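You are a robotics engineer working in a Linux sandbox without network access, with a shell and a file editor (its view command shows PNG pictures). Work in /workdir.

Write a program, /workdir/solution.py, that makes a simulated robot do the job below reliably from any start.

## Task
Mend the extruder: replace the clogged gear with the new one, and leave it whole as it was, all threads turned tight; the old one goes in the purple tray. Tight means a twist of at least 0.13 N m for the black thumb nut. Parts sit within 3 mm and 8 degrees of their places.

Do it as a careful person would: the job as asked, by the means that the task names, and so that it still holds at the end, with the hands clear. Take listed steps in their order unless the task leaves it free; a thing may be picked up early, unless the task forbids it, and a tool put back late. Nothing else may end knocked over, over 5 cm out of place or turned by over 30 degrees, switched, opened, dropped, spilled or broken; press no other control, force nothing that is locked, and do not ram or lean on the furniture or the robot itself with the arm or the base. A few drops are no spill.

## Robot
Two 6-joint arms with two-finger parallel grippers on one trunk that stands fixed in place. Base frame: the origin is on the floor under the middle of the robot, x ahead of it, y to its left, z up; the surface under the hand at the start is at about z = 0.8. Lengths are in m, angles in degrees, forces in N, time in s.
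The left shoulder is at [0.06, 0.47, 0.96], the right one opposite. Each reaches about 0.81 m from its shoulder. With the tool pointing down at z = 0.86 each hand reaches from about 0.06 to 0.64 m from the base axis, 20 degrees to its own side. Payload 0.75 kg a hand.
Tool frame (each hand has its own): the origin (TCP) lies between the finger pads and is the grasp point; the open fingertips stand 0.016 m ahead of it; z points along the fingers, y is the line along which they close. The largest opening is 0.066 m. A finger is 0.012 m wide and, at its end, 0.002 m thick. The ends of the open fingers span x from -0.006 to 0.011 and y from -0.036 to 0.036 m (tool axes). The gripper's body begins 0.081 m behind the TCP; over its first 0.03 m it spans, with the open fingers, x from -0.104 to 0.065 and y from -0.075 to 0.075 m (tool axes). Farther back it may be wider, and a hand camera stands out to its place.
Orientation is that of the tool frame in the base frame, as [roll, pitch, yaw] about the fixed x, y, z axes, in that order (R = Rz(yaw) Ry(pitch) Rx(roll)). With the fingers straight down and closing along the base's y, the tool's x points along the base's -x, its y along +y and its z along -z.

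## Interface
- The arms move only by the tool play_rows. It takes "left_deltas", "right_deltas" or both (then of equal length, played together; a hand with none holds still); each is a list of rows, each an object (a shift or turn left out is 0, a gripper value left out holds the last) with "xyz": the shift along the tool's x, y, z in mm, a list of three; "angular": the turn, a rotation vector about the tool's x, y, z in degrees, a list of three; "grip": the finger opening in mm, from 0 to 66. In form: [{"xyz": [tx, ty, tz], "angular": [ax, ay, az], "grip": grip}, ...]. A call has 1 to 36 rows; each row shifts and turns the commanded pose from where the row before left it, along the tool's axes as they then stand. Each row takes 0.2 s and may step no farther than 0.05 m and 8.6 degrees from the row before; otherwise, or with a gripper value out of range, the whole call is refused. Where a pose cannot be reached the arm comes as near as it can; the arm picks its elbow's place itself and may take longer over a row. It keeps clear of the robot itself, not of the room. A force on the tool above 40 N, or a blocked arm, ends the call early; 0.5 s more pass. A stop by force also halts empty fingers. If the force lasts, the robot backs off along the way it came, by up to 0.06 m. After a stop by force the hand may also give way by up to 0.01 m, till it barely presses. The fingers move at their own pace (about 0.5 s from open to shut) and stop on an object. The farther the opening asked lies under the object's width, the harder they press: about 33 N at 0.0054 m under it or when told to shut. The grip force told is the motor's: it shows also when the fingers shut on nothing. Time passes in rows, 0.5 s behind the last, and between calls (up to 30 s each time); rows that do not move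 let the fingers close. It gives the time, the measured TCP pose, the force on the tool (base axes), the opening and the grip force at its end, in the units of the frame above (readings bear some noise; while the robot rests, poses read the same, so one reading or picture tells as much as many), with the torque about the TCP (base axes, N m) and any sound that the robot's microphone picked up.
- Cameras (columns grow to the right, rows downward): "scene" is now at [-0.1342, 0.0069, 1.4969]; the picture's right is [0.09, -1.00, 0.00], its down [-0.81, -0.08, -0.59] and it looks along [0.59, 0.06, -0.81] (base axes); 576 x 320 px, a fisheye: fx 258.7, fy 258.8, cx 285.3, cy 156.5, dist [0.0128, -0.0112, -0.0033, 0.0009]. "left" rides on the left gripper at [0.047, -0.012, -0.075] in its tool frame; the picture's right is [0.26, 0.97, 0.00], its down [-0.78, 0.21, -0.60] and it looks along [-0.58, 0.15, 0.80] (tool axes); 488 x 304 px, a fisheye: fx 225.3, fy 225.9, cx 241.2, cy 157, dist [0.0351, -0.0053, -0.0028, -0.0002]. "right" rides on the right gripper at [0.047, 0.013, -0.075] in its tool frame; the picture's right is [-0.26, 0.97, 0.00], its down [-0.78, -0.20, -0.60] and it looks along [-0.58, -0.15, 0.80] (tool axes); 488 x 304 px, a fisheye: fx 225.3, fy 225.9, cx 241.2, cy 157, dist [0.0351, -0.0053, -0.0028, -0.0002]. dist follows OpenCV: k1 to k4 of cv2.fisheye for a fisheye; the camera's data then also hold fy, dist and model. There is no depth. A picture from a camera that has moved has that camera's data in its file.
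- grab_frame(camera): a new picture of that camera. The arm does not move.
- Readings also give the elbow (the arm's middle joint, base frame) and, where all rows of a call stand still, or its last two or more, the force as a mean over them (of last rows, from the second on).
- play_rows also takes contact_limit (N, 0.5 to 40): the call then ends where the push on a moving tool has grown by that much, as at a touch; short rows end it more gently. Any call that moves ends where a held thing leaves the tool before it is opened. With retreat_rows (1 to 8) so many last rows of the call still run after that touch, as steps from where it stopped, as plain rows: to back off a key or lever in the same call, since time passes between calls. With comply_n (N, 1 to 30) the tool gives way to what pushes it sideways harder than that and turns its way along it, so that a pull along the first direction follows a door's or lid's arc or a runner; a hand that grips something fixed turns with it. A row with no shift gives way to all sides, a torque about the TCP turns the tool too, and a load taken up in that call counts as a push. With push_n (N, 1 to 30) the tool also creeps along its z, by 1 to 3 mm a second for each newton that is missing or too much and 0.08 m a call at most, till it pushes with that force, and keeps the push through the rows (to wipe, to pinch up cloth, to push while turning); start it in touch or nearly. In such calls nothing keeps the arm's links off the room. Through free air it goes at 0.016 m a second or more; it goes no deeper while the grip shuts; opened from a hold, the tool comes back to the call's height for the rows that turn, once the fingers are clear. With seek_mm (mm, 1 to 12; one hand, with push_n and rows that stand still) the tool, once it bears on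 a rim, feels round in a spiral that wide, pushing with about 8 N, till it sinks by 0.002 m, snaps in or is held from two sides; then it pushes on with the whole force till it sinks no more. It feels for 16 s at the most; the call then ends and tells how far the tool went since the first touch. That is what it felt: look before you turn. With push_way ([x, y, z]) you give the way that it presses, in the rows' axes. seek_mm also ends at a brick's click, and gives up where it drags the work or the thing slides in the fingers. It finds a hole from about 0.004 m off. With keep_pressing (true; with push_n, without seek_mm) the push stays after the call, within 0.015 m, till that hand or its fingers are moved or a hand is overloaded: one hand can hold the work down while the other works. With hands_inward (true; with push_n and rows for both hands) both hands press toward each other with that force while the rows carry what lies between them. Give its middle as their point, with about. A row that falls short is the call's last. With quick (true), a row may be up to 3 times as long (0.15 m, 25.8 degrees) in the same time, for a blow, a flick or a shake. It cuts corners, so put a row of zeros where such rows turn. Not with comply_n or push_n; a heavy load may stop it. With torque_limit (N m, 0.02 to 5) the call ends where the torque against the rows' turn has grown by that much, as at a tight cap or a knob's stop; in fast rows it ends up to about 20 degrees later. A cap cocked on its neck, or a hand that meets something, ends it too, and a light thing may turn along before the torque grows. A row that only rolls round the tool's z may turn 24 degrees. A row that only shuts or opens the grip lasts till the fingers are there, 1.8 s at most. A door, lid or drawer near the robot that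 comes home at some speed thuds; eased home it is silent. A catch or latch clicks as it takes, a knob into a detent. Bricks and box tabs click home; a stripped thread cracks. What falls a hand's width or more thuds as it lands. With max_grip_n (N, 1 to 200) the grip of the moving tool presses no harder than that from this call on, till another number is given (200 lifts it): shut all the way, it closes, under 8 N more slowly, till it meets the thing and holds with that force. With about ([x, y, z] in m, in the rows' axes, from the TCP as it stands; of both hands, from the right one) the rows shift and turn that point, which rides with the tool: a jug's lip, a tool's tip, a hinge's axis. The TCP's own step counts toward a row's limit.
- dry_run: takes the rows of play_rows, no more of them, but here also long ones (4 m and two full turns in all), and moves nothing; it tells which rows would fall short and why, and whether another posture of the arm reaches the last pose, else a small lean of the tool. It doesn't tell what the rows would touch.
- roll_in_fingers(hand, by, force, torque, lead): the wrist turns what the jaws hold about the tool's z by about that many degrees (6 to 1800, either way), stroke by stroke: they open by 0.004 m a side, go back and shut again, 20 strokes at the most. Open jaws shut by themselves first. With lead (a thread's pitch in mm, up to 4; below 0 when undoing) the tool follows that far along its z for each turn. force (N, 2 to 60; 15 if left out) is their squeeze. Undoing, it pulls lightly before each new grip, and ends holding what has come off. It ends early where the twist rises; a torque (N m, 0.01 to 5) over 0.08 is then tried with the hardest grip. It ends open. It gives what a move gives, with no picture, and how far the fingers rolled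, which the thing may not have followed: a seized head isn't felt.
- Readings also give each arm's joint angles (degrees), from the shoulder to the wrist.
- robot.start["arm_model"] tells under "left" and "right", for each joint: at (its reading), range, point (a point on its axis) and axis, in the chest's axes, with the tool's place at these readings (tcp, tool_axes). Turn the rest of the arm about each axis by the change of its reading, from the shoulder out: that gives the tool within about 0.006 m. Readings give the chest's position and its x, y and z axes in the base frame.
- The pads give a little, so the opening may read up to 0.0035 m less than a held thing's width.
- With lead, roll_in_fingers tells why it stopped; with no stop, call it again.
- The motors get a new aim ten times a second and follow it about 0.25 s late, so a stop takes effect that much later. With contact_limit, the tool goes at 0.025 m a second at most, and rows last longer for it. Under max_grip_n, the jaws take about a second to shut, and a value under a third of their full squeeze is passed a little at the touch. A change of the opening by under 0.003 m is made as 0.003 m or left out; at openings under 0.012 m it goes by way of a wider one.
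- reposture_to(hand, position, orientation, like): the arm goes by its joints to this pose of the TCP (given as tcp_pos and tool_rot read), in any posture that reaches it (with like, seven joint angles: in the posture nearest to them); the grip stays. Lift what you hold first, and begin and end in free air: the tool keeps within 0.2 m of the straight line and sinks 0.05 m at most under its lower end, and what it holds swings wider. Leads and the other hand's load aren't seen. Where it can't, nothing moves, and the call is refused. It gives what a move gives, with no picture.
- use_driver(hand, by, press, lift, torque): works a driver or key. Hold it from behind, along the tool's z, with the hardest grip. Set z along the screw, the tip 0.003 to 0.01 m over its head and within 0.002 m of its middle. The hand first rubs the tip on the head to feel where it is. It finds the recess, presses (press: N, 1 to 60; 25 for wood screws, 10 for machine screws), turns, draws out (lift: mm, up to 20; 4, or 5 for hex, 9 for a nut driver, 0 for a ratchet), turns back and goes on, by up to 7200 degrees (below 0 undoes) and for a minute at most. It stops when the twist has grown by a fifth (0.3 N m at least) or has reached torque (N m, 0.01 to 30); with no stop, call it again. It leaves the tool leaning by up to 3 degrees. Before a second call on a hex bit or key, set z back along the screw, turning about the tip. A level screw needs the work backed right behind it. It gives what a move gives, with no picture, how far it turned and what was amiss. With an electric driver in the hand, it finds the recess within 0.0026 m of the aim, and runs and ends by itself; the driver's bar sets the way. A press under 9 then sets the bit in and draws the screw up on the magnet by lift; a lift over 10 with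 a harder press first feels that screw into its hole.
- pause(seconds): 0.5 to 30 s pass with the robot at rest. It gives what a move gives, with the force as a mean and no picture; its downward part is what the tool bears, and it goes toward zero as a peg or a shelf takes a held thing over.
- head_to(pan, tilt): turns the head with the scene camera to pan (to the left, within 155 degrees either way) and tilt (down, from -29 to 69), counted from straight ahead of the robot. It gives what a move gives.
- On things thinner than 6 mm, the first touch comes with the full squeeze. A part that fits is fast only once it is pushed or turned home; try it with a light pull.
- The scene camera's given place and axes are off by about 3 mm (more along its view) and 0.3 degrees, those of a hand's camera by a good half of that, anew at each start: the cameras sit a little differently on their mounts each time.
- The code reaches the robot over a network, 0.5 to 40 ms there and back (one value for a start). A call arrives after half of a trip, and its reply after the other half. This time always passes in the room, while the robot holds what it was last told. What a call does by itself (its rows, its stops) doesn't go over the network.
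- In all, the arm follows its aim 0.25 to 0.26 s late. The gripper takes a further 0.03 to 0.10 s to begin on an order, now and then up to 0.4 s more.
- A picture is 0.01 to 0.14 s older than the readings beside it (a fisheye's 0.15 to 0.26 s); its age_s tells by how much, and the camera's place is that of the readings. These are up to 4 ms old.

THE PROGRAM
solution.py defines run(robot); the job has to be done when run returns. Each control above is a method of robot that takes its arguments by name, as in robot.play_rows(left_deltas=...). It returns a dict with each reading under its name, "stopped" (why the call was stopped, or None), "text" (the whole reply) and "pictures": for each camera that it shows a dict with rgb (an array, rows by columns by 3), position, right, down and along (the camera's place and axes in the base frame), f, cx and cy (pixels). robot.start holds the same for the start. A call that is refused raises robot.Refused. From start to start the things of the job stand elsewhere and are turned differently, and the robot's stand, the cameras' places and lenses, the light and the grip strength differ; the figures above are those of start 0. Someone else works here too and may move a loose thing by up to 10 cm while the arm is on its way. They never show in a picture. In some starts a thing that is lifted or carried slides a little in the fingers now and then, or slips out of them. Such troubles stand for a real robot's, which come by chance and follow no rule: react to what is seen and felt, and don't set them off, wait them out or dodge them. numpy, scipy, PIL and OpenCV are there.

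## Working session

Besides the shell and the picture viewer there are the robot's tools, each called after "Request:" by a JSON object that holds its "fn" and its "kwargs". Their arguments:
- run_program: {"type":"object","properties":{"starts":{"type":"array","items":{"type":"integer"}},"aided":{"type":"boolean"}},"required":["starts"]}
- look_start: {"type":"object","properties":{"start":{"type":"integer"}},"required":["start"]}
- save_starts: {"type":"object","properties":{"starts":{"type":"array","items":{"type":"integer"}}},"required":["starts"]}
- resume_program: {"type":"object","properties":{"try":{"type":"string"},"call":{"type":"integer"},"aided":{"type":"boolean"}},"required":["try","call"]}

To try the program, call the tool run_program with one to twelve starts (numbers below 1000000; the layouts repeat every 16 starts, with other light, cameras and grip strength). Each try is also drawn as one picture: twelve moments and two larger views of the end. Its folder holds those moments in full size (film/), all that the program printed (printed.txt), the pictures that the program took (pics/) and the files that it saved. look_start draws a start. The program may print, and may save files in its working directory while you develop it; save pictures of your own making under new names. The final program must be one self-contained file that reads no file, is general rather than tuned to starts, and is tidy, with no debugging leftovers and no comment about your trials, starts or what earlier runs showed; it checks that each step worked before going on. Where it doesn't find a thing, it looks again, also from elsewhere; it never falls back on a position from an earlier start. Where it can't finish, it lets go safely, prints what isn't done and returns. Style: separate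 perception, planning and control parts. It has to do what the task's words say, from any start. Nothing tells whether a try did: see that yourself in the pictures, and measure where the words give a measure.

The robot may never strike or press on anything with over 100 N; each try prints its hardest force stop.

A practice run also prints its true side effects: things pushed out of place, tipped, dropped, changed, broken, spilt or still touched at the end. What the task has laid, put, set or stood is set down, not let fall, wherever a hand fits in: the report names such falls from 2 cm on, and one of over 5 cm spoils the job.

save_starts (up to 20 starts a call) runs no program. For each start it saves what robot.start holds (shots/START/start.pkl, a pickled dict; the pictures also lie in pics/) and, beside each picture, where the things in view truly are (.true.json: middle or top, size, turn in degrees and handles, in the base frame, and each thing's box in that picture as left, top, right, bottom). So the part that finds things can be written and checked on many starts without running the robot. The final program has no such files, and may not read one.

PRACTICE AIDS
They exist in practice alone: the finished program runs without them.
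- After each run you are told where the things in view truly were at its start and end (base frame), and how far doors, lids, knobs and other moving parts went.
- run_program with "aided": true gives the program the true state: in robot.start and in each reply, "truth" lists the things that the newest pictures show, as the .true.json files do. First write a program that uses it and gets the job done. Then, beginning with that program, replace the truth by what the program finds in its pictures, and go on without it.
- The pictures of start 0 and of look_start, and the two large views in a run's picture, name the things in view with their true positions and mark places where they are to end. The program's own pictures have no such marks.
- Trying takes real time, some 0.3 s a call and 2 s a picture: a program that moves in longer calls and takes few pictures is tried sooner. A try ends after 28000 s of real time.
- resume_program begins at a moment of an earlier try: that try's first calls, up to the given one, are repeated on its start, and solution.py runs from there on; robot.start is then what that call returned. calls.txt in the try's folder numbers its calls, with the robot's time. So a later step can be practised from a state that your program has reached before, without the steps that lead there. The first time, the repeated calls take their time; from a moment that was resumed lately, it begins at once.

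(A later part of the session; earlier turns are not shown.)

```bash
cd /workdir; cat src/d_fit.py src/e_find.py src/f_bench.py
```

```text
# ---------------------------------------------------------------- perception: pictures

class Picture:
    """A fisheye picture with the pose of its camera and the bodies that ride in front of it."""

    def __init__(self, data, pose=None, riders=()):
        self.rgb = np.asarray(data['rgb']).astype(np.float32)
        self.height, self.width = self.rgb.shape[:2]
        self.focus = np.array([data['f'], data['fy']])
        self.centre = np.array([data['cx'], data['cy']])
        self.lens = np.array(data['dist'])
        self.pose = camera_pose(data) if pose is None else pose
        self.riders = list(riders)
        self.log = np.log(cv2.GaussianBlur(self.rgb, (0, 0), .6) + 8)

    def bend(self, angle):
        return angle * np.polyval([*self.lens[::-1], 1], angle ** 2)

    def project(self, points):
        seen = apply(inverse(self.pose), points)
        off = np.maximum(norm(seen[..., :2]), 1e-9)
        return seen[..., :2] * (self.bend(np.arctan2(off, seen[..., 2])) / off)[..., None] * self.focus + self.centre

    def rays(self, pixels):
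        flat = (np.asarray(pixels, float) - self.centre) / self.focus
        bent = angle = np.maximum(norm(flat), 1e-9)
        for _ in range(5):
            angle = angle * bent / self.bend(angle)
        rays = np.concatenate([flat * (np.sin(angle) / bent)[..., None], np.cos(angle)[..., None]], -1)
        return rays @ self.pose[:3, :3].T

    def on_level(self, pixels, z):
        rays, eye = self.rays(pixels), self.pose[:3, 3]
        return eye + rays * ((z - eye[2]) / np.minimum(rays[..., 2], -1e-3))[..., None]

    def holds(self, pixels, margin=5):
        inside = (pixels > margin) & (pixels < [self.width - margin, self.height - margin])
        return inside.all(-1) & (norm(pixels - self.centre) < .49 * self.width - margin)

    @staticmethod
    def sample(image, pixels):
        pixels = pixels.astype(np.float32)
        return cv2.remap(image, pixels[..., 0], pixels[..., 1], cv2.INTER_LINEAR, borderMode=cv2.BORDER_REPLICATE)

    def cast(self, bodies, rays):
        """Distance to the first solid along each ray, and its number (the last number: none)."""
        reach = []
        for solids, pose in bodies:
            eye, turned = apply(inverse(pose), self.pose[:3, 3]), rays @ pose[:3, :3]
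            reach += [solid.hit(eye, turned) for solid in solids]
        reach = np.array(reach + [np.full(len(rays), 1e9)])
        return reach.min(0), reach.argmin(0)


def camera_pose(data):
    axes = nearest_rotation([data['right'], data['down'], data['along']]).T
    return frame(axes, 1000 * np.array(data['position']))


class Outline:
    """Points on the visible edges of a body, with the change of colour expected across each."""

    def __init__(self, picture, solids, pose, others=(), spacing=2.5):
        bodies = [(solids, pose), *others, *picture.riders]
        every = [solid for group, _ in bodies for solid in group]
        eye = apply(inverse(pose), picture.pose[:3, 3])
        pieces = [s.edges(eye, spacing * norm(s.middle - eye) / picture.focus[0]) for s in solids if s.sharp]
        points, ways = (np.vstack(piece) for piece in zip(*pieces))
        sight = apply(pose, points) - picture.pose[:3, 3]
        seen = picture.cast(bodies, unit(sight))[0] > norm(sight) - .3
        points, ways = points[seen], ways[seen]
        pixels = picture.project(apply(pose, points))
        normals = unit(picture.project(apply(pose, points + .01 * ways)) - pixels)[:, ::-1] * [-1, 1]
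        beside = np.vstack([pixels + step * normals for step in (-2.2, -.4, .4, 2.2)])
        found = picture.cast(bodies, picture.rays(beside))[1].reshape(4, -1)
        shades = np.log(np.array([solid.colour for solid in every] + [WOOD]) + 8.)[found]
        change = shades[2] - shades[1]
        clean = (shades[0] == shades[1]).all(1) & (shades[2] == shades[3]).all(1)
        own = (found[1] < len(solids)) | (found[2] < len(solids))
        keep = clean & own & (norm(change) > .45) & picture.holds(pixels)
        if picture.riders and len(points):
            ring = np.vstack([pixels + 3 * heading(angle) for angle in (0, 90, 180, 270)])
            covered = picture.cast(picture.riders, picture.rays(ring))[0] < 1e8
            keep &= ~covered.reshape(4, -1).any(0)
        self.points, self.pixels, self.normals, self.change = points[keep], pixels[keep], normals[keep], change[keep]
        self.picture = picture

    def __len__(self):
        return len(self.points)

    def contrast(self, pixels, gap=1.2):
        """The share of the expected change that shows across each of its pixels (one row a point)."""
        step, log = gap * self.normals[:, None], self.picture.log
        change = Picture.sample(log, pixels + step) - Picture.sample(log, pixels - step)
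        return (change * self.change[:, None]).sum(-1) / (self.change ** 2).sum(-1)[:, None]

    def best_slide(self, radius):
        """The slide in the picture that lays the most points on fitting edges, and their share."""
        steps = np.arange(-radius, radius + .1, 1.5)
        slides = np.stack(np.meshgrid(steps, steps), -1).reshape(-1, 2)
        score = np.clip(self.contrast(self.pixels[:, None] + slides, 1.6) / .45, -.3, 1).mean(0)
        return slides[score.argmax()], score.max()

    def measure(self, radius):
        """How far along its normal each point's edge lies, and how clear that edge is."""
        steps = np.arange(-radius, radius + .01, .5)
        contrast = self.contrast(self.pixels[:, None] + steps[:, None] * self.normals[:, None])
        best = (np.minimum(contrast, 1.2) * (1 - .3 * (steps / radius) ** 2)).argmax(1)
        offset, clear = steps[best], np.clip((contrast[np.arange(len(self)), best] - .1) / .25, 0, 1)
        across = np.linspace(-2.2, 2.2, 12)
        for _ in range(2):
            line = self.pixels[:, None] + (offset[:, None] + across)[..., None] * self.normals[:, None]
            colours = Picture.sample(self.picture.rgb, line)
            jump = colours[:, -1] - colours[:, 0]
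            share = ((colours - colours[:, :1]) * jump[:, None]).sum(-1) / ((jump ** 2).sum(-1)[:, None] + 1)
            offset = offset + np.clip(4.4 * (.5 - np.clip(share, 0, 1).mean(1)), -.7, .7)
        return offset, clear


def slide_onto(picture, solids, guesses, radius, others=()):
    """The guessed pose that suits the picture best, slid by up to so many pixels."""
    best, best_score = guesses[0], -1
    for guess in guesses:
        outline = Outline(picture, solids, guess, others, 3.5)
        if len(outline) >= 8:
            slide, score = outline.best_slide(radius)
            if score > best_score:
                middle = apply(guess, outline.points.mean(0))
                eye, ray = picture.pose[:3, 3], picture.rays(picture.project(middle) + slide)
                reach = (middle - eye)[2] / ray[2] if ray[2] < -.6 else norm(middle - eye)
                best, best_score = shift(*eye + reach * ray - middle) @ guess, score
    return best


def fit(picture, solids, pose, doubt, others=(), radii=(5, 3, 2, 1.5)):
    """Draws a body's pose onto the edges in the picture.

    The doubt (three shifts and three turns in the body's axes) says how far off the given pose may be.
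    Gives the pose and the share of its outline that was found.
    """
    prior = pose
    pivot = shift(*np.mean([solid.middle for solid in solids if solid.sharp], 0))
    stiffness = np.diag(1 / np.array(doubt, float) ** 2)
    share = 0.

    def moved(base, step):
        return base @ pivot @ frame(turn(step[3:]), step[:3]) @ inverse(pivot)

    for radius in radii:
        outline = Outline(picture, solids, pose, others)
        if len(outline) < 8:
            return pose, 0.
        offset, clear = outline.measure(radius)

        def misses(trial):
            return ((picture.project(apply(trial, outline.points)) - outline.pixels) * outline.normals).sum(1) - offset

        start = misses(pose)
        slopes = np.array([(misses(moved(pose, .01 * axis)) - start) / .01 for axis in np.eye(6)]).T
        away = difference(inverse(prior @ pivot) @ pose @ pivot, np.eye(4))
        step = np.zeros(6)
        for scale in radius * np.array([1, .5, .3, .25, .25]):
            weight = clear / (1 + ((start + slopes @ step) / scale) ** 2) ** 2 / (.25 * radius + .3) ** 2
            step = -np.linalg.solve(slopes.T @ (weight[:, None] * slopes) + stiffness,
                                    slopes.T @ (weight * start) + stiffness @ away)
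        pose = moved(pose, step)
        share = np.mean(clear * (abs(start + slopes @ step) < .9))
    return pose, share


def track(picture, solids, pose, doubt, others=(), guesses=None, radius=30):
    """Fits a body where it was; if that is not convincing, also from the best of some guesses."""
    near = fit(picture, solids, pose, doubt, others)
    if near[1] > .75:
        return near
    start = slide_onto(picture, solids, guesses or [pose], radius, others)
    return max(near, fit(picture, solids, start, doubt, others), key=lambda found: found[1])


# ---------------------------------------------------------------- perception: finding things on the table

FARTHEST = 620.                               # no hand gets farther ahead


def tints(colours, wood):
    """How much lighter, redder and yellower than the table's wood the colours are."""
    change = np.log(np.asarray(colours, np.float32) + 8) - np.log(np.asarray(wood, np.float32) + 8)
    return change @ np.array([[.15, 1, 0], [.15, -1, 1], [.15, 0, -1]], np.float32)


class TopView:
    """A picture laid out flat on a level, as tints on a square grid."""

    def __init__(self, picture, middle, radius, level, cell):
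        self.picture, self.cell = picture, cell
        steps = np.arange(-radius, radius + .1, cell)
        xs, ys = np.meshgrid(middle[0] + steps, middle[1] + steps, indexing='ij')
        self.points = np.stack([xs, ys, 0 * xs + level], -1)
        pixels = picture.project(self.points)
        self.seen = picture.holds(pixels) & ~self.covers(picture.riders)
        colours = Picture.sample(picture.rgb, pixels)
        shown = colours[self.seen]
        brown = shown[(shown[:, 0] > 1.12 * shown[:, 1]) & (shown[:, 1] > 1.05 * shown[:, 2])]
        bright = brown[brown[:, 0] >= .6 * np.percentile(brown[:, 0], 90)] if len(brown) > 20 else [WOOD]
        self.tints = tints(colours, np.median(bright, 0)) * self.seen[..., None]

    def first_hits(self, bodies, points):
        rays = unit(points.reshape(-1, 3) - self.picture.pose[:3, 3])
        return self.picture.cast(bodies, rays)[1].reshape(points.shape[:2])

    def covers(self, bodies):
        return self.first_hits(bodies, self.points) < sum(len(solids) for solids, _ in bodies)

    def blank(self, bodies, margin=5):
        """Leaves out what is known already."""
        covered = ndimage.binary_dilation(self.covers(bodies), iterations=int(margin / self.cell) + 1)
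        self.seen &= ~covered
        self.tints[covered] = 0

    def likeness(self, solids, pose, size):
        """For each cell, how like the body the view is if the body stands there."""
        half = int(size / self.cell)
        steps = self.cell * np.arange(-half, half + 1)
        patch = np.stack(np.meshgrid(pose[0, 3] + steps, pose[1, 3] + steps, self.points[0, 0, 2], indexing='ij'), -1)
        hits = self.first_hits([(solids, pose)], patch[:, :, 0])
        blur = .8 * norm(pose[:3, 3] - self.picture.pose[:3, 3]) / self.picture.focus[0] / self.cell
        model = cv2.GaussianBlur(tints([solid.colour for solid in solids] + [WOOD], WOOD)[hits], (0, 0), blur)
        window = ndimage.binary_dilation(hits < len(solids), iterations=int(6 / self.cell)).astype(np.float32)

        def summed(image, kernel):
            return cv2.filter2D(np.ascontiguousarray(image), -1, kernel, borderType=cv2.BORDER_CONSTANT)

        shared = sum(summed(self.tints[..., i], model[..., i].copy()) for i in range(3))
        return 2 * shared / ((model ** 2).sum() + summed((self.tints ** 2).sum(-1), window) + 1e-6)

    def best_places(self, solids, pose, size, yaws=(0,), count=3):
        """The poses that suit the view best, with their likeness; the body keeps its height and tilt."""
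        turned = [pose @ spin(yaw) for yaw in yaws]
        scores = np.array([self.likeness(solids, trial, size) for trial in turned])
        scores[:, self.points[..., 0] > FARTHEST] = -1
        places = []
        for _ in range(count):
            k, i, j = np.unravel_index(scores.argmax(), scores.shape)
            places.append((shift(*(self.points[i, j, :2] - pose[:2, 3])) @ turned[k], scores[k, i, j]))
            scores[:, norm(self.points - self.points[i, j]) < .6 * size] = -1
        return places


def candidates(picture, solids, guess, radius, period, known=(), count=3):
    """Where a body may stand within the radius of a guess, the likeliest place first; period 0 means round."""
    corners = np.vstack([solid.corners for solid in solids])
    level = guess[2, 3] + .8 * corners[:, 2].max()
    size = norm(corners[:, :2]).max() + .6 * corners[:, 2].max() + 8
    cell = float(np.clip(.7 * norm(guess[:3, 3] - picture.pose[:3, 3]) / picture.focus[0], 1.2, 2.5))
    view = TopView(picture, guess[:2, 3], radius + size / 2, level, cell)
    view.blank(known)
    found = []
    for pose, _ in view.best_places(solids, guess, size, range(0, max(period, 1), 15), count):
        near = TopView(picture, pose[:2, 3], size + 20, level, cell)
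        near.blank(known)
        found += near.best_places(solids, pose, size, range(-12, 13, 3) if period else (0,), 1)
    return sorted(found, key=lambda place: -place[1])


# ---------------------------------------------------------------- perception: what is where

CLOSE_DOUBT, ROUGH_DOUBT = (3, 3, 2, .4, .4, 3), (6, 6, 3, .6, .6, 5)
LEAST_SHARE, LEAST_LIKENESS = .45, .55
PAD_DEPTH = 13.                               # how far ahead of the TCP the pads press


class Thing:
    """Something on the table. After a turn by its period it looks the same; period 0 means round."""

    def __init__(self, name, solids, period):
        self.name, self.solids, self.period, self.pose = name, solids, period, None


class Part(Thing):
    """A part that goes on a pin of the extruder. It has a pose while it is loose, and a level while on its pin."""

    def __init__(self, name, shape, period, pin, seat, entry, pinch, width, opening, sides):
        super().__init__(name, shape(0, 0, 0), period)
        self.shape, self.pin, self.seat, self.entry = shape, pin, seat, entry
        self.pinch, self.width, self.opening, self.sides = pinch, width, opening, sides
        self.level = seat

    def grasp(self, side, lean=0.):
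        """Its pose in the frame of a tool that takes it with this yaw and lean."""
        across, height = self.pinch
        return inverse(shift(z=height) @ hand(side, lean) @ shift(-across, 0, -PAD_DEPTH))


class Extruder:
    """The motor with the parts that are on it."""
    name, period = 'extruder', 360

    def __init__(self, parts):
        self.parts, self.pose = parts, None

    def shape(self, flank=False, but=None):
        mounted = [part for part in self.parts if part.level is not None and part is not but]
        return motor_solids(flank) + [solid for part in mounted for solid in part.shape(part.level, *part.pin)]

    solids = property(shape)


def make_nut(name, stud):
    return Part(name, nut_solids, 0, stud, NUT_SEAT, THREAD_START, (.7, 7.5), 18.5, 35, ())


def make_gear(name, colour):
    return Part(name, lambda z, x, y: gear_solids(z, colour), 0, (0, 0), GEAR_SEAT, SHAFT_TOP, (2, 16), 13.3, 26, (45, 225))


def make_cover():
    return Part('cover', lambda z, x, y: cover_solids(z), 180, (0, 0), COVER_SEAT, STUD_TOP, (2.5, 5.5), 41.2, 56, (90, 180, 0, 270))


class Ground:
    """A map of the table: how far each place is from the clutter and from the edge."""
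    CELL, CLUTTER_HEIGHT = 5., 45.

    def __init__(self, picture, known):
        view = TopView(picture, (450, 0), 550, TABLE, self.CELL)
        view.blank(known, 8)
        nearest = ndimage.distance_transform_edt(~view.seen, return_distances=False, return_indices=True)
        wood = (abs(cv2.blur(view.tints, (2, 2))) < (.21, .13, .11)).all(-1)[tuple(nearest)]
        patches = ndimage.label(ndimage.binary_opening(wood & picture.holds(picture.project(view.points)), iterations=2))[0]
        top = patches == np.bincount(patches[patches > 0]).argmax()
        table = cv2.fillConvexPoly(np.zeros(top.shape, np.uint8), cv2.convexHull(cv2.findNonZero(top.astype(np.uint8))), 1) > 0
        self.corner = view.points[0, 0, :2]
        self.edge = self.CELL * ndimage.distance_transform_edt(table)
        self.clutter = self.CELL * ndimage.distance_transform_edt(wood | (self.edge < 15))

    def read(self, layer, points):
        cells = np.clip(np.round((points[..., :2] - self.corner) / self.CELL).astype(int), 0, len(layer) - 1)
        return layer[cells[..., 0], cells[..., 1]]

    def to_edge(self, points):
        return self.read(self.edge, points)

    def to_clutter(self, points):
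        return np.hypot(self.read(self.clutter, points), np.maximum(points[..., 2] - TABLE - self.CLUTTER_HEIGHT, 0))


class Bench:
    """All that is known about the things of the job."""

    def __init__(self):
        self.nuts = [make_nut('first nut', STUDS[0]), make_nut('second nut', STUDS[1])]
        self.cover, self.old_gear, self.new_gear = make_cover(), make_gear('old gear', SOOT), make_gear('new gear', BRASS)
        self.new_gear.level = None
        self.extruder = Extruder([self.old_gear, self.new_gear, self.cover, *self.nuts])
        self.tray = Thing('tray', tray_solids(), 180)
        self.ground = None

    def things(self, but=()):
        return [thing for thing in (self.extruder, self.tray, *self.extruder.parts)
                if thing.pose is not None and thing not in but]

    def bodies(self, but=()):
        return [(thing.solids, thing.pose) for thing in self.things(but)]

    def place_of(self, part):
        return part.pose if part.level is None else self.extruder.pose @ shift(*part.pin, part.level)

    def standing(self, spot, yaw=0.):
        """A pose on the table, which is as high and as tilted as the extruder's foot is seen."""
        foot = self.extruder.pose
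        return shift(*(spot[:2] - foot[:2, 3])) @ foot @ spin(yaw - yaw_of(foot))

    def gap(self, points, but=()):
        """How far the points are from the clutter and from the things."""
        gaps = self.ground.to_clutter(points)
        for solids, pose in self.bodies(but):
            local = apply(inverse(pose), points)
            for solid in solids:
                outside = np.maximum(solid.corners.min(0) - local, local - solid.corners.max(0))
                gaps = np.minimum(gaps, norm(np.maximum(outside, 0)))
        return gaps

    def survey(self, picture):
        """Finds the things in a picture from the head; says whether the extruder and the tray were in it."""
        middle = shift(380, 0, TABLE)
        for thing in (self.extruder, self.tray, self.new_gear):
            solids = thing.shape(flank=True) if thing is self.extruder else thing.solids
            thing.pose = None
            pose, likeness = candidates(picture, solids, middle, 400, thing.period, self.bodies())[0]
            if likeness > LEAST_LIKENESS:
                thing.pose = pose
        if self.extruder.pose is None or self.tray.pose is None:
            return False
        self.ground = Ground(picture, self.bodies())
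        return True

    def sees(self, picture, thing, doubt=CLOSE_DOUBT, guesses=None):
        """Follows a thing from where it was; says whether it is still about there."""
        if guesses is None:
            guesses = [thing.pose @ spin(yaw) for yaw in ((0, -6, 6, -12, 12) if thing.period else (0,))]
        doubt = (*doubt[:5], doubt[5] if thing.period else .01)
        pose, share = track(picture, thing.solids, thing.pose, doubt, self.bodies(but=[thing]), guesses)
        if share > LEAST_SHARE:
            thing.pose = pose
        return share > LEAST_SHARE

    def see(self, picture, thing, doubt=CLOSE_DOUBT, guesses=None):
        if not self.sees(picture, thing, doubt, guesses):
            raise Missing(thing)

    def level_on_pin(self, picture, part, guess):
        """How high a part sits on its pin; None if it is not there."""
        rest = [(self.extruder.shape(but=part), self.extruder.pose)]
        start = self.extruder.pose @ shift(*part.pin, guess)
        pose, share = fit(picture, part.solids, start, (.7, .7, 3, .01, .01, .01), rest)
        return (inverse(self.extruder.pose) @ pose)[2, 3] if share > LEAST_SHARE else None

    def search(self, picture, thing, centre, radius):
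        """Looks for a thing anywhere within a circle; says whether it is found."""
        for other in self.things(but=[thing]):
            if picture.holds(picture.project(other.pose[:3, 3])):
                self.sees(picture, other, ROUGH_DOUBT)
        before = thing.pose
        for pose, likeness in candidates(picture, thing.solids, self.standing(centre), radius, thing.period,
                                         self.bodies(but=[thing])):
            if likeness > LEAST_LIKENESS and norm(pose[:2, 3] - centre[:2]) < radius + 20:
                thing.pose = pose
                if thing.period == 180 and before is not None:
                    thing.pose = pose @ spin(180 * round(wrap(yaw_of(before) - yaw_of(pose)) / 180))
                if self.sees(picture, thing, ROUGH_DOUBT):
                    return True
        thing.pose = before
        return False
```

```bash
cd /workdir; cat src/g_plan.py src/h_arm.py
```

```text
# ---------------------------------------------------------------- planning

WRIST, SPAN = 200., 585.                      # from the wrist to the TCP, and at most from the shoulder to the wrist
EASY_REACH = 520.                             # so far from the shoulder the work is done
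CRUISE = TABLE + 130                          # with the TCP so high, hand and load clear everything
MOST_ROLL, MOST_LEAN = 165., 36
LEVER_WAY = ((130, 110, 60), (100, 75, 72), (75, 68, 74), (62, 60, 74), (48, 56, 74), (39, 53.5, 74), (39, 53.5, 74))


def outward(shoulder, pose):
    return bearing(pose[:3, 3] - shoulder)


def distance(shoulder, pose):
    return norm(pose[:2, 3] - shoulder[:2])


def roll_for(shoulder, tool):
    return wrap(yaw_of(tool @ hand(0)) - outward(shoulder, tool))


def in_reach(shoulder, tool):
    return norm(apply(tool, (0, 0, -WRIST)) - shoulder) <= SPAN


def leaned(shoulder, tool):
    """The tool's pose, leaned outward as far as it takes to reach it."""
    axis = np.r_[heading(outward(shoulder, tool) - 90), 0]
    for lean in range(0, 70, 2):
        pose = frame(turn(lean * axis) @ tool[:3, :3], tool[:3, 3])
        if in_reach(shoulder, pose):
            break
    return pose


def raised(shoulder, tool):
    """The tool's pose, drawn back along its axis to the cruising height."""
    return leaned(shoulder, tool @ shift(z=max(CRUISE - tool[2, 3], 0) / tool[2, 2]))


def overview(shoulder, spot, roll=0., height=190.):
    """A pose from which the hand's camera has the table round a spot in view."""
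    yaw = bearing(spot[:2] - shoulder[:2]) + roll
    return leaned(shoulder, shift(*(spot[:2] - 45 * heading(yaw)), TABLE + height) @ hand(yaw))


def hand_points(opening):
    """Points on the fingers, the gripper's body, its cameras and the line of sight, in the tool's frame."""
    fingers = [finger.corners for back in (5, -15, -40, -65) for finger in finger_solids(opening, back)]
    body = [(x, y, -81) for x in (-22, 22) for y in np.linspace(-75, 75, 9)]
    cameras = [(x, y, z) for x, z in ((45, -81), (65, -81), (65, -110), (-60, -90), (-104, -96), (-114, -117))
               for y in (-24, 0, 24)]
    return np.vstack([*fingers, body, cameras, np.linspace((47, 0, -75), (8, 0, 0), 6)])


def least_lean(shoulder, part, places, side):
    """The least lean with which the part can be held at all the places; None if it is out of reach."""
    for lean in range(0, MOST_LEAN + 1, 3):
        if all(in_reach(shoulder, place @ inverse(part.grasp(side, lean))) for place in places):
            return lean
    return None


def side_on_pin(shoulder, bench, part):
    """The yaw against the extruder at which the fingers have room to take a part off its pin or put it on."""
    rolls = [abs(roll_for(shoulder, bench.extruder.pose @ hand(side))) for side in part.sides]
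    return min(zip(part.sides, rolls), key=lambda option: (option[1] > MOST_ROLL - 15, part.sides.index(option[0])))[0]


def best_grasp(shoulder, bench, part):
    """The side and the lean that leave the hand the most room to take a loose part; None if it is out of reach."""
    out = outward(shoulder, part.pose) - yaw_of(part.pose)
    points, options = hand_points(part.opening), []
    for rank, side in enumerate(part.sides if part.period else out + np.arange(-150, 151, 15)):
        roll, lean = wrap(side - out), least_lean(shoulder, part, [part.pose], side)
        if lean is None or abs(roll) > MOST_ROLL:
            continue
        tool = part.pose @ inverse(part.grasp(side, lean))
        swept = np.vstack([apply(tool @ shift(z=-back), points) for back in (0, 25, 50, 80)])
        cost = lean - 2 * min(bench.gap(swept, but=[part]).min(), 22) + .02 * abs(roll)
        if part.period:
            cost += 2 * rank + 100 * (abs(roll_for(shoulder, bench.extruder.pose @ hand(side))) > MOST_ROLL)
        options.append((cost, side, lean))
    return min(options)[1:] if options else None


def free_spot(bench, shoulders, near, radius):
    """A spot for a part of this radius that is near the given one, well clear of all else and within each reach."""
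    spots = grid(np.arange(150, 600, 10.), np.arange(-450, 451, 10.)).reshape(-1, 2)
    points = np.c_[spots, np.full(len(spots), TABLE + 5)]
    room = np.minimum(bench.gap(points), bench.ground.to_edge(points) + 10) - radius
    cost = norm(spots - near[:2]) + 3 * np.maximum(65 - room, 0) + 1000 * (room < 30)
    cost += 20 * np.maximum(105 + radius - norm(spots - bench.extruder.pose[:2, 3]), 0)
    for shoulder in shoulders:
        cost += 20 * np.maximum(abs(norm(spots - shoulder[:2]) - EASY_REACH + 100) - 100, 0)
    return spots[cost.argmin()]


def spot_in_tray(shoulder, tray):
    """The spot on the tray's floor that is nearest to the arm and still leaves the fingers room."""
    towards = apply(inverse(tray), shoulder)[:2]
    share = np.clip((distance(shoulder, tray) - EASY_REACH) / 60, 0, 1)
    return apply(tray, (*(share * np.clip(25 * unit(towards), (-22, -8), (22, 8))), TRAY_FLOOR))


def slide_room(bench, poses):
    """The least gap that the extruder keeps in these poses."""
    outline = [(x, y, 5) for x in (-21, 0, 21) for y in (-21, 0, 21)] + [(LEVER_X, -45, 45), (4, 29, 45)]
    points = np.vstack([apply(pose, outline) for pose in poses])
    return min(bench.gap(points, but=[bench.extruder]).min(), bench.ground.to_edge(points).min() - 10)


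def slid(pose, way, count=8):
    return [shift(*(share * way)) @ pose for share in np.linspace(0, 1, count + 1)[1:]]


def nearer_nut(shoulder, bench):
    return min(bench.nuts, key=lambda nut: distance(shoulder, bench.place_of(nut)))


def working_place(shoulder, bench):
    """The nearest pose of the extruder, turned as it is, that is in easy reach and has a free way to it."""
    pose, options = bench.extruder.pose, []
    for way in grid(*[np.arange(-200, 201, 10.)] * 2).reshape(-1, 2):
        goal = shift(*way) @ pose
        if EASY_REACH - 70 < distance(shoulder, goal) < EASY_REACH - 10:
            around = min(slide_room(bench, [goal]), 45)
            options.append((norm(way) - 2 * around - 10 * min(slide_room(bench, slid(pose, way)), 15), goal))
    if not options:
        raise Trouble('the extruder is out of reach')
    return min(options, key=lambda option: option[0])[1]


def lever_poses(extruder):
    """The way of the hand that holds the extruder by its lever."""
    return [extruder @ shift(LEVER_X, -back, z) @ hand(90, lean) for back, z, lean in LEVER_WAY]


def holding_place(worker, helper, bench, nut, yaw_error):
    """Where to slide the extruder by this nut, and how far to turn it there, so that the helper can hold its lever.

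    The yaw error is how much the worker's readings turn what it sees.
    """
    pose, pivot = bench.extruder.pose, bench.place_of(nut)[:2, 3]
    corridor = np.vstack([apply(tool, hand_points(34)) for tool in lever_poses(np.eye(4))[::2]])
    options = []
    for way in grid(*[np.arange(-195, 196, 15.)] * 2).reshape(-1, 2):
        spot = pivot + way
        if not (330 < norm(spot - worker[:2]) < EASY_REACH + 5 and 520 < norm(spot - helper[:2]) < 735):
            continue
        moved = shift(*way) @ pose
        for aside in (0, -12, 12):
            yaw = bearing(spot - helper[:2]) - 90 + aside
            angle = wrap(yaw + yaw_error - yaw_of(pose))
            true = shift(*spot, TABLE) @ spin(yaw) @ inverse(shift(*nut.pin))
            if distance(worker, true) > EASY_REACH + 5:
                continue
            swept = slid(pose, way) + [about(moved, nut.pin, share * angle) for share in np.linspace(0, 1, 10)]
            room = bench.gap(apply(true, corridor), but=[bench.extruder]).min()
            cost = norm(way) + 4 * abs(aside) - 12 * min(slide_room(bench, swept), 18) - 12 * min(room, 25)
            options.append((cost, moved, angle))
    if not options:
        raise Trouble('there is no place where both arms reach the extruder')
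    return min(options, key=lambda option: option[0])[1:]


# ---------------------------------------------------------------- control: the arms

LEAST_ELBOW = 20.
GAINS = np.array([55, 265, 227, 15, 37, 10.4])                                      # N m for each radian of lag
LAG = np.array([[-.28, -1.1, -.35, -.2, -.4, -.35], [.28, .2, .55, .2, 0, .35]])    # going down, going up


class Chain:
    """The kinematics of one arm; its last joint counts against the tool's z."""

    def __init__(self, start, side):
        model = start['arm_model'][side]
        self.joints = [i for i, axis in enumerate(model['axis']) if np.any(axis)]
        chest = frame(nearest_rotation(start['chest axes']).T, 1000 * np.array(start['chest position']))
        self.sense = np.r_[np.ones(5), -np.sign(np.dot(model['axis'][-1], model['tool_axes'][2]))]
        self.home = self.sense * np.array(model['at'], float)[self.joints]
        self.limits = np.sort(self.sense * np.array(model['range'], float)[self.joints].T, 0)
        self.axes = self.sense[:, None] * unit(np.array(model['axis'], float)[self.joints]) @ chest[:3, :3].T
        self.points = apply(chest, 1000 * np.array(model['point'])[self.joints])
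        self.tool = chest @ frame(nearest_rotation(model['tool_axes']).T, 1000 * np.array(model['tcp']))
        self.shoulder = self.points[1]

    def forward(self, angles):
        """The tool's pose and how it changes with each joint."""
        pose, axes, points = np.eye(4), [], []
        for axis, point, angle in zip(self.axes, self.points, angles - self.home):
            axes.append(pose[:3, :3] @ axis)
            points.append(apply(pose, point))
            rotation = turn(axis * angle)
            pose = pose @ frame(rotation, point - rotation @ point)
        pose = pose @ self.tool
        return pose, np.hstack([np.radians(np.cross(axes, pose[:3, 3] - points)), axes]).T

    def solve(self, pose, angles):
        """The joint angles for a pose, next to the given ones; None where there are none."""
        for _ in range(60):
            now, slopes = self.forward(angles)
            miss = difference(pose, now)
            if abs(miss).max() < 1e-3:
                return angles
            step = np.linalg.solve(slopes.T @ slopes + 1e-4 * np.eye(6), slopes.T @ miss)
            angles = angles + step / max(1, abs(step).max() / 20)
        return None

    def solve_rolled(self, pose, angles, roll):
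        """The same for the pose's place and z axis, with the last joint at the given angle."""
        now = self.forward(angles)[0]
        found = self.solve(frame(swing(now[:3, 2], pose[:3, 2]) @ now[:3, :3], pose[:3, 3]), angles)
        return None if found is None else np.r_[found[:5], roll]

    def allows(self, angles):
        return angles is not None and angles[2] > LEAST_ELBOW and \
            bool(((angles > self.limits[0] + 3) & (angles < self.limits[1] - 3)).all())


class Arm:
    """One arm, steered by its joints so that the lag which friction leaves in each can be made up for."""

    def __init__(self, robot, side):
        self.robot, self.side = robot, side
        self.chain = Chain(robot.start, side)
        self.shoulder = self.chain.shoulder
        self.trim = np.zeros(3)
        self.load = 0.                        # the width of what the fingers hold
        self.take(robot.start)
        self.aim = self.pose
        self.mount = inverse(self.pose) @ camera_pose(robot.start['pictures'][side])

    def take(self, reading):
        """Keeps a reading, with the joint angles made finer by the tool's pose."""
        side = self.side
        self.pose = frame(Rotation.from_euler('xyz', reading[side + '_tool_rot'], degrees=True).as_matrix(),
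                          1000 * np.array(reading[side + '_tcp_pos']))
        angles = self.chain.sense * np.array(reading[side + '_joint angles'], float)[self.chain.joints]
        pose, slopes = self.chain.forward(angles)
        weight = np.array([.6, .6, .6, 1, 1, 1])
        self.angles = angles + np.linalg.lstsq(np.vstack([weight[:, None] * slopes, np.eye(6)]),
                                               np.r_[weight * difference(self.pose, pose), np.zeros(6)], rcond=None)[0]
        self.opening = 1000 * reading[side + '_width']
        self.twist = reading[side + '_ft_torque'][2]

    def has_lost_load(self):
        return self.opening < self.load - 5

    def play(self, rows):
        for first in range(0, len(rows), 36):
            reply = self.robot.play_rows(**{self.side + '_deltas': rows[first:first + 36]})
            self.take(reply)
            if reply['stopped'] or 'commanded pose is now the measured' in reply['text']:
                self.aim = self.pose
                raise Trouble('the %s arm was stopped: %s' % (self.side, reply['stopped']))
        if self.has_lost_load():
            raise Trouble('the %s hand lost what it held' % self.side)

    def steer(self, path, still=2):
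        """Aims the joints at one set of angles after the other."""
        rows = []
        for angles in path:
            goal = self.chain.forward(angles)[0]
            step = difference(inverse(self.aim) @ goal, np.eye(4))
            count = int(max(norm(step[:3]) / 48, norm(step[3:]) / 8.4)) + 1
            for i in range(count):
                rows.append({'xyz': (turn(-step[3:] * i / count) @ step[:3] / count).tolist(),
                             'angular': (step[3:] / count).tolist()})
            self.aim = goal
        self.play(rows + [{}] * still)

    def follow(self, path, still=2):
        """Takes the joints along a path, each led by its lag."""
        last, lag, led = self.angles, LAG.mean(0), []
        for angles in path:
            lag = np.where(angles > last + .03, LAG[1], np.where(angles < last - .03, LAG[0], lag))
            last = np.where(abs(angles - last) > .03, angles, last)
            led.append(angles + lag)
        self.steer(led, still)

    def angles_for(self, pose):
        angles = self.chain.solve_rolled(pose, self.angles, 0.)
        if angles is not None:
            angles[5] = wrap(-yaw_of(inverse(self.chain.forward(angles)[0]) @ pose))
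        if not self.chain.allows(angles):
            raise Trouble('a place is out of the %s arm\'s reach' % self.side)
        return angles

    def path_through(self, poses, step):
        """Joint angles along straight lines through the poses, with the last joint turning evenly."""
        begin, angles, path = self.pose, self.angles, []
        for pose in poses:
            roll = self.angles_for(pose)[5]
            way, lean = pose[:3, 3] - begin[:3, 3], turn_vector(swing(begin[:3, 2], pose[:3, 2]))
            count = int(max(norm(way) / step, norm(lean) / 6, abs(roll - angles[5]) / 6)) + 1
            for share, last in zip(np.arange(1, count + 1) / count, np.linspace(angles[5], roll, count + 1)[1:]):
                between = frame(turn(lean * share) @ begin[:3, :3], begin[:3, 3] + way * share)
                angles = self.chain.solve_rolled(between, angles, last)
                if angles is None:
                    raise Trouble('a way is out of the %s arm\'s reach' % self.side)
                path.append(angles)
            begin = pose
        return path

    def move(self, *poses, step=25., still=2):
        self.follow(self.path_through(poses, step), still)

    def land(self, pose, rise=9., free=True, still=3):
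        """Comes down on a pose, each joint always from the same side, and learns what it still misses by."""
        goal = shift(*self.trim) @ pose
        aside = 2.5 * heading(outward(self.shoulder, pose) + 90)
        self.move(shift(*aside, rise) @ goal, still=0)
        self.move(shift(z=.65 * rise) @ goal, goal, step=3.5, still=still)
        miss = np.clip(pose[:3, 3] - self.pose[:3, 3], -3, 3) * [1, 1, free]
        self.trim = np.clip(self.trim + .75 * miss, -4, 4)

    def touch_down(self, pose, doubt):
        """Lowers the tool through a pose until something holds it up."""
        self.move(shift(z=doubt) @ pose, step=8)
        lag = self.pose[2, 3] - pose[2, 3] - doubt
        for z in np.arange(doubt - 3, -doubt - 10, -3):
            self.move(shift(z=z) @ pose, still=1)
            if self.pose[2, 3] - pose[2, 3] - z > lag + 2.5:
                return
        raise Trouble('nothing was there to set the part on')

    def roll(self, angle, still=2):
        """Turns the last joint alone; with the tool down, positive is anticlockwise from above."""
        count = int(abs(angle) / 23.9) + 1
        self.aim = self.aim @ spin(-angle)
        self.play([{'angular': [0, 0, -angle / count]}] * count + [{}] * still)

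    def press(self, force, still=1):
        """Bears down with about this force from where the arm stands, and with none sideways."""
        load = self.chain.forward(self.angles)[1][2] * -force * 180 / np.pi / 1000
        self.steer([self.angles + LAG.mean(0) + np.degrees(load / GAINS)], still)

    def open(self, opening):
        self.load = 0.
        if abs(opening - self.opening) > 3:
            self.play([{'grip': opening}])

    def shut_on(self, width):
        self.play([{'grip': 0}])
        if abs(self.opening - width) > 3.5:
            raise Trouble('the %s fingers shut on %.0f mm instead of %.0f' % (self.side, self.opening, width))
        self.load = width

    def picture(self):
        """A new picture, placed in the frame of this arm's readings."""
        reply = self.robot.grab_frame(camera=self.side)
        self.take(reply)
        return Picture(reply['pictures'][self.side], self.pose @ self.mount, [(finger_solids(self.opening), self.pose)])

    def calibrate(self):
        """Finds how the camera sits on its mount, from where the fingers show."""
        picture = self.picture()
        picture.riders = []
        pose, share = fit(picture, finger_solids(self.opening, -30), self.pose, (2.5, 2.5, 2.5, .01, .01, .01),
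                          radii=(10, 6, 4, 2, 2))
        if share > .4:
            self.mount = shift(*-(inverse(self.pose) @ pose)[:3, 3]) @ self.mount
```

```bash
cd /workdir; cat src/i_hand.py
```

```text
# ---------------------------------------------------------------- control: what a hand can do

STROKE, SHORT_STROKE = 300., 55.
TIGHT_TWIST, LEAST_TWIST = .21, .16           # N m, beyond the wrist's own friction
NUDGES = [(0, 0), (0, 0)] + [1.1 * heading(angle) for angle in (0, 180, 90, 270)]


class Hand:
    """One arm at work on the bench, guided by its camera."""

    def __init__(self, arm, bench):
        self.arm, self.bench, self.shoulder = arm, bench, arm.shoulder
        self.part, self.grasp = None, None    # what it carries, and that part's pose in the tool's frame
        self.way_out = []                     # the way back from the lever

    def rise(self):
        if self.arm.pose[2, 3] < CRUISE - 8:
            self.arm.move(raised(self.shoulder, self.arm.pose), step=15, still=0)

    def travel(self, pose, still=3):
        """Goes to a pose: straight if it is near, else by way of the cruising height."""
        arm = self.arm
        roll = arm.angles_for(pose)[5] - arm.angles[5]
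        if norm((pose - arm.pose)[:2, 3]) > 35 or abs(roll) > 40:
            self.rise()
            if abs(roll) > 40:
                arm.roll(roll, still=0)
            arm.move(raised(self.shoulder, pose), pose, step=30, still=still)
        else:
            arm.move(pose, step=20, still=still)

    def park(self):
        self.rise()
        side = np.sign(self.shoulder[1])
        self.travel(shift(310, 400 * side, 1080) @ hand(-16 * side), still=0)

    def look(self):
        """A new picture; the grasp on what is carried is measured in it."""
        picture = self.arm.picture()
        if self.part:
            doubt = (.6, .6, 2, .5, .5, 1 if self.part.period else .01)
            pose, share = track(picture, self.part.solids, self.arm.pose @ self.grasp, doubt, self.bench.bodies(), radius=15)
            if share > LEAST_SHARE:
                self.grasp = inverse(self.arm.pose) @ pose
            picture.riders.append((self.part.solids, self.arm.pose @ self.grasp))
        return picture

    def find(self, thing):
        """Looks for a thing from above: round its last place, from several sides, then all over the table."""
        bench = self.bench
        last = (bench.extruder if thing.pose is None else thing).pose[:2, 3]
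        sweep = sorted(grid((260, 440), (-300, -150, 0, 150, 300)).reshape(-1, 2), key=lambda spot: norm(spot - last))
        views = [(last, roll) for roll in (0, 110, -110)] + [(spot, 0) for spot in sweep]
        for spot, roll in views:
            if norm(spot - self.shoulder[:2]) < 740:
                self.travel(overview(self.shoulder, spot, roll))
                picture = self.look()
                if thing.pose is not None and bench.sees(picture, thing, ROUGH_DOUBT):
                    return
                if bench.search(picture, thing, spot, 135):
                    return
        raise Trouble('the %s is nowhere to be found' % thing.name)

    def close_in(self, part, grasp, backs):
        """Brings the open fingers round a part, loose or on its pin, with a look at each distance."""
        arm, bench = self.arm, self.bench
        seen = part if part.level is None else bench.extruder

        def goal():
            return bench.place_of(part) @ inverse(grasp)

        arm.open(part.opening)
        for back in backs:
            self.travel(leaned(self.shoulder, goal() @ shift(z=-back)))
            bench.see(self.look(), seen, ROUGH_DOUBT)
        for _ in range(4):
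            arm.land(goal())
            bench.see(self.look(), seen)
            if (abs((inverse(goal()) @ arm.pose)[:3, 3]) < (1.1, 2, 1.5)).all():
                return

    def grip(self, part):
        """Shuts the fingers on a part and counts it as carried."""
        grasp = inverse(self.arm.pose) @ self.bench.place_of(part)
        grasp[1, 3] = 0
        self.arm.shut_on(part.width)
        self.part, self.grasp = part, grasp
        part.pose = part.level = None

    def let_go(self, opening):
        self.arm.press(0, still=0)
        self.arm.open(opening)
        self.part = None

    def pick_up(self, part):
        """Takes a loose part off the table."""
        part.pose = frame(self.bench.standing(part.pose[:2, 3], yaw_of(part.pose))[:3, :3], part.pose[:3, 3])
        choice = best_grasp(self.shoulder, self.bench, part)
        if choice is None:
            raise Trouble('the %s is out of reach' % part.name)
        self.close_in(part, part.grasp(*choice), (105, 40))
        self.grip(part)
        self.rise()

    def draw_off(self, part):
        """Draws the gripped part up off its pin; says whether it came off."""
        arm, extruder = self.arm, self.bench.extruder
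        level, low = part.level, arm.pose
        self.grip(part)
        way = (part.entry - level + 7) * extruder.pose[:3, 2]
        arm.move(shift(*way) @ low, step=4, still=3)
        picture = self.look()
        self.bench.see(picture, extruder, ROUGH_DOUBT)
        if (inverse(extruder.pose) @ self.arm.pose @ self.grasp)[2, 3] > part.entry + 2.5:
            return True
        arm.move(low, step=4)
        self.let_go(part.opening)
        part.level = level
        return False

    def take_off(self, part):
        """Takes the cover or a gear off the extruder."""
        self.close_in(part, part.grasp(side_on_pin(self.shoulder, self.bench, part)), (60,))
        if not self.draw_off(part):
            raise Trouble('the %s does not come off' % part.name)

    def set_down(self, tool, doubt):
        """Sets the carried part down where the tool has this pose, and draws back."""
        arm, part = self.arm, self.part
        self.travel(leaned(self.shoulder, shift(z=doubt + 20) @ tool), still=0)
        arm.touch_down(tool, doubt)
        place = arm.pose @ self.grasp
        self.let_go(part.opening)
        part.pose = frame(self.bench.standing(place[:2, 3], yaw_of(place))[:3, :3], place[:3, 3])
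        arm.move(arm.pose @ shift(z=-35), step=10, still=3)

    def put_aside(self, near, shoulders=None):
        """Stands the carried part on a free spot of the table."""
        bench, part = self.bench, self.part
        spot = free_spot(bench, shoulders or [self.shoulder], near, part.width * .7)
        turned = bearing(spot - self.shoulder[:2]) - outward(self.shoulder, self.arm.pose)
        place = bench.standing(spot, yaw_of(self.arm.pose @ self.grasp) + turned)
        self.set_down(place @ inverse(self.grasp), 5)
        bench.sees(self.look(), part, ROUGH_DOUBT)

    def put_in_tray(self):
        bench, part = self.bench, self.part
        self.find(bench.tray)
        spot = spot_in_tray(self.shoulder, bench.tray.pose)
        side = yaw_of(inverse(self.grasp) @ hand(0))
        tool = bench.standing(spot, bearing(spot - self.shoulder) - side) @ inverse(self.grasp)
        for _ in range(3):
            tool = leaned(self.shoulder, shift(*spot + (0, 0, 14) - apply(tool, self.grasp[:3, 3])) @ tool)
        self.set_down(shift(z=-14) @ tool, 12)

    def offer(self, part, side):
        """Brings the carried part just over its pin. Gives the tool's pose for a level, and the part's place."""
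        arm, bench, extruder = self.arm, self.bench, self.bench.extruder
        yaw = 0 if part.period else side - yaw_of(inverse(self.grasp) @ hand(0))

        def at(level):
            return extruder.pose @ shift(*part.pin, level) @ spin(yaw) @ inverse(self.grasp)

        def place(doubt=CLOSE_DOUBT):
            picture = self.look()
            bench.see(picture, extruder, doubt)
            return (inverse(extruder.pose @ shift(*part.pin)) @ self.arm.pose @ self.grasp)[:3, 3]

        self.travel(at(part.entry + 30))
        place(ROUGH_DOUBT)
        for _ in range(4):
            arm.land(at(part.entry + 4))
            if norm(place()[:2]) < 1.1:
                break
        return at, place

    def put_on(self, part):
        """Puts the carried cover or gear on its pin and pushes it home."""
        arm = self.arm
        at, place = self.offer(part, side_on_pin(self.shoulder, self.bench, part))
        for nudge in NUDGES:
            arm.land(shift(*nudge) @ at(part.entry - 4.5), rise=13.5, free=False)
            if place()[2] < part.entry - 2:
                break
            arm.move(shift(z=9) @ arm.pose, still=0)
        else:
            raise Trouble('the %s does not go on' % part.name)
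        for beyond in (3, 6, 9):
            arm.move(at(part.seat - beyond), step=4, still=3)
            level = place()[2]
            if level < part.seat + 2:
                self.let_go(part.opening)
                part.level = part.seat
                arm.move(arm.pose @ shift(z=-30), step=10, still=3)
                picture = self.look()
                self.bench.see(picture, self.bench.extruder)
                self.bench.level_on_pin(picture, part, part.seat)
                return
        raise Trouble('the %s does not go home' % part.name)

    def side_for(self, roll):
        """The tool's yaw against the extruder when the wrist has this roll."""
        pose = self.bench.extruder.pose
        return outward(self.shoulder, pose) + roll - yaw_of(pose)

    def start_nut(self, nut):
        """Sets the carried nut on its stud and gives it a first turn."""
        arm = self.arm
        at, place = self.offer(nut, self.side_for(STROKE / 2))
        arm.land(at(nut.entry - 2), rise=11, free=False)
        arm.press(7)
        arm.roll(-45, still=3)
        found = place()
        if norm(found[:2]) > 2.5 or abs(found[2] - nut.entry) > 4:
            raise Trouble('the %s missed its stud' % nut.name)
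        self.let_go(nut.opening)
        nut.level = nut.entry - PITCH * 45 / 360

    def come_to_nut(self, nut, grasp):
        """Brings the open hand over a nut on its stud, or rolls it there if it is round the nut already."""
        arm, bench = self.arm, self.bench
        goal = bench.place_of(nut) @ inverse(grasp)
        arm.open(nut.opening)
        if norm((goal - arm.pose)[:3, 3]) < 6:
            arm.roll(arm.angles_for(goal)[5] - arm.angles[5], still=3)
        else:
            self.travel(leaned(self.shoulder, goal @ shift(z=-32)))
        bench.see(self.look(), bench.extruder, ROUGH_DOUBT)

    def grip_nut(self, nut, grasp):
        self.arm.land(self.bench.place_of(nut) @ inverse(grasp), rise=6, still=0)
        self.arm.shut_on(nut.width)

    def stroke(self, nut, angle, force):
        """Turns a nut once, and the open hand back. Gives how far the extruder turned along with the nut."""
        arm, extruder = self.arm, self.bench.extruder
        before = extruder.pose
        self.grip_nut(nut, nut.grasp(self.side_for(-np.sign(angle) * STROKE / 2)))
        arm.press(force)
        arm.roll(angle, still=0)
        self.let_go(nut.opening)
        arm.roll(-angle, still=3)
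        level, nut.level = nut.level, np.clip(nut.level + PITCH * angle / 360, nut.seat, nut.entry)
        turns = np.linspace(0, angle, int(abs(angle) / 8) + 2)
        self.bench.see(self.look(), extruder, guesses=[about(before, nut.pin, along) for along in turns])
        along = angle / 2 + wrap(yaw_of(extruder.pose) - yaw_of(before) - angle / 2)
        nut.level = np.clip(level + PITCH * (angle - along) / 360, nut.seat, nut.entry)
        return along

    def unscrew(self, nut):
        """Unscrews a nut and ends holding it."""
        self.come_to_nut(nut, nut.grasp(self.side_for(-STROKE / 2)))
        for force in (14, 20, 26):
            if nut.level > nut.seat + .2 or self.stroke(nut, SHORT_STROKE, force) < SHORT_STROKE / 3:
                break
        else:
            raise Trouble('the %s does not come loose' % nut.name)
        for _ in range(12):
            if nut.level >= nut.entry:
                self.close_in(nut, nut.grasp(self.side_for(-STROKE / 2)), ())
                self.arm.shut_on(nut.width)
                self.arm.press(4)
                self.arm.roll(STROKE / 2)
                self.arm.press(0)
                if self.draw_off(nut):
                    return
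                self.come_to_nut(nut, nut.grasp(self.side_for(-STROKE / 2)))
            self.stroke(nut, STROKE, 7)
        raise Trouble('the %s does not come off' % nut.name)

    def screw_down(self, nut):
        """Turns a nut that is on its stud until it takes the extruder along."""
        self.come_to_nut(nut, nut.grasp(self.side_for(STROKE / 2)))
        for _ in range(20):
            left = (nut.level - nut.seat) / PITCH * 360
            if self.stroke(nut, -np.clip(left - 80, SHORT_STROKE, STROKE), 9) < -14:
                nut.level = nut.seat
                return
        raise Trouble('the %s does not screw down' % nut.name)

    def drag(self, nut, goal):
        """Slides or turns the extruder on the table, by a nut that is screwed down."""
        arm, bench, extruder = self.arm, self.bench, self.bench.extruder

        def left():
            way = apply(goal, (*nut.pin, 0)) - apply(extruder.pose, (*nut.pin, 0))
            return way[:2], wrap(yaw_of(goal) - yaw_of(extruder.pose))

        way, angle = left()
        if norm(way) < 10 and abs(angle) < 6:
            return
        side, place = self.side_for(-angle / 2), bench.place_of(nut)
        lean = least_lean(self.shoulder, nut, [place, shift(*way + 6 * unit(way)) @ place], side)
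        if lean is None:
            raise Trouble('the extruder is out of reach')
        self.close_in(nut, nut.grasp(side, lean), (32,))
        arm.shut_on(nut.width)
        arm.press(0)
        for _ in range(4):
            way, angle = left()
            if norm(way) < 6 and abs(angle) < 4:
                break
            before = arm.pose
            moved = shift(*way + min(norm(way) / 2, 3) * unit(way)) @ about(extruder.pose, nut.pin, angle)
            arm.move(moved @ inverse(extruder.pose) @ before, step=6, still=3)
            expected = arm.pose @ inverse(before) @ extruder.pose
            extruder.pose = expected = bench.standing(expected[:2, 3], yaw_of(expected))
            turns = np.linspace(0, -angle, int(abs(angle) / 8) + 2)
            bench.see(self.look(), extruder, ROUGH_DOUBT, [about(expected, nut.pin, along) for along in turns])
        self.let_go(nut.opening)
        way, angle = left()
        if norm(way) > 15 or abs(angle) > 10:
            raise Trouble('the extruder does not follow the hand')

    def hold_lever(self, extruder):
        """Comes in from the side and grips the lever of the extruder, which has about this pose."""
        arm, solids = self.arm, self.bench.extruder.shape(flank=True)
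        yaw = outward(self.shoulder, extruder)
        arm.open(34)
        self.travel(shift(*(extruder[:2, 3] - 200 * heading(yaw)), TABLE + 170) @ hand(yaw, 30), still=0)
        self.way_out = [arm.pose]
        trim = np.zeros(3)
        for index in range(len(LEVER_WAY)):
            goal = lever_poses(extruder)[index]
            self.way_out.insert(0, goal)
            arm.move(shift(*trim) @ goal, step=12 if index < 3 else 6, still=3)
            trim = np.clip(trim + .7 * (goal - arm.pose)[:3, 3], -6, 6)
            if index >= 2:
                doubt = (8, 8, 8, 4, 8, 5) if index == 2 else (3, 3, 3, 1, 1, 2)
                guesses = [extruder @ spin(yaw) for yaw in range(-16, 17, 4)]
                extruder, share = track(arm.picture(), solids, extruder, doubt, guesses=guesses, radius=40)
                if share < LEAST_SHARE:
                    raise Trouble('the lever is not in view')
        arm.shut_on(6)
        arm.press(0)

    def leave_lever(self):
        self.let_go(34)
        self.arm.move(*self.way_out, step=12, still=0)
        self.way_out = []

    def tighten(self, nut):
        """Turns a nut tight while the extruder is held, with the camera's side of the hand towards the holder."""
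        arm = self.arm
        roll = np.clip(roll_for(self.shoulder, self.bench.extruder.pose @ hand(90)) + 40, 80 - MOST_ROLL, MOST_ROLL)
        grasp = shift(.8) @ nut.grasp(self.side_for(roll))
        for _ in range(6):
            self.close_in(nut, grasp, (28,))
            arm.roll(-6, still=5)
            friction, twists = arm.twist, [0., 0., 0.]
            arm.shut_on(nut.width)
            arm.press(5)
            for _ in range(11):
                arm.roll(-7, still=5)
                twists.append(abs(arm.twist - friction))
                slipping = twists[-1] > LEAST_TWIST and twists[-1] < twists[-3] + .02
                if twists[-1] > TIGHT_TWIST or slipping:
                    break
            self.let_go(nut.opening)
            if max(twists) > LEAST_TWIST:
                return
        raise Trouble('the %s does not get tight' % nut.name)
```

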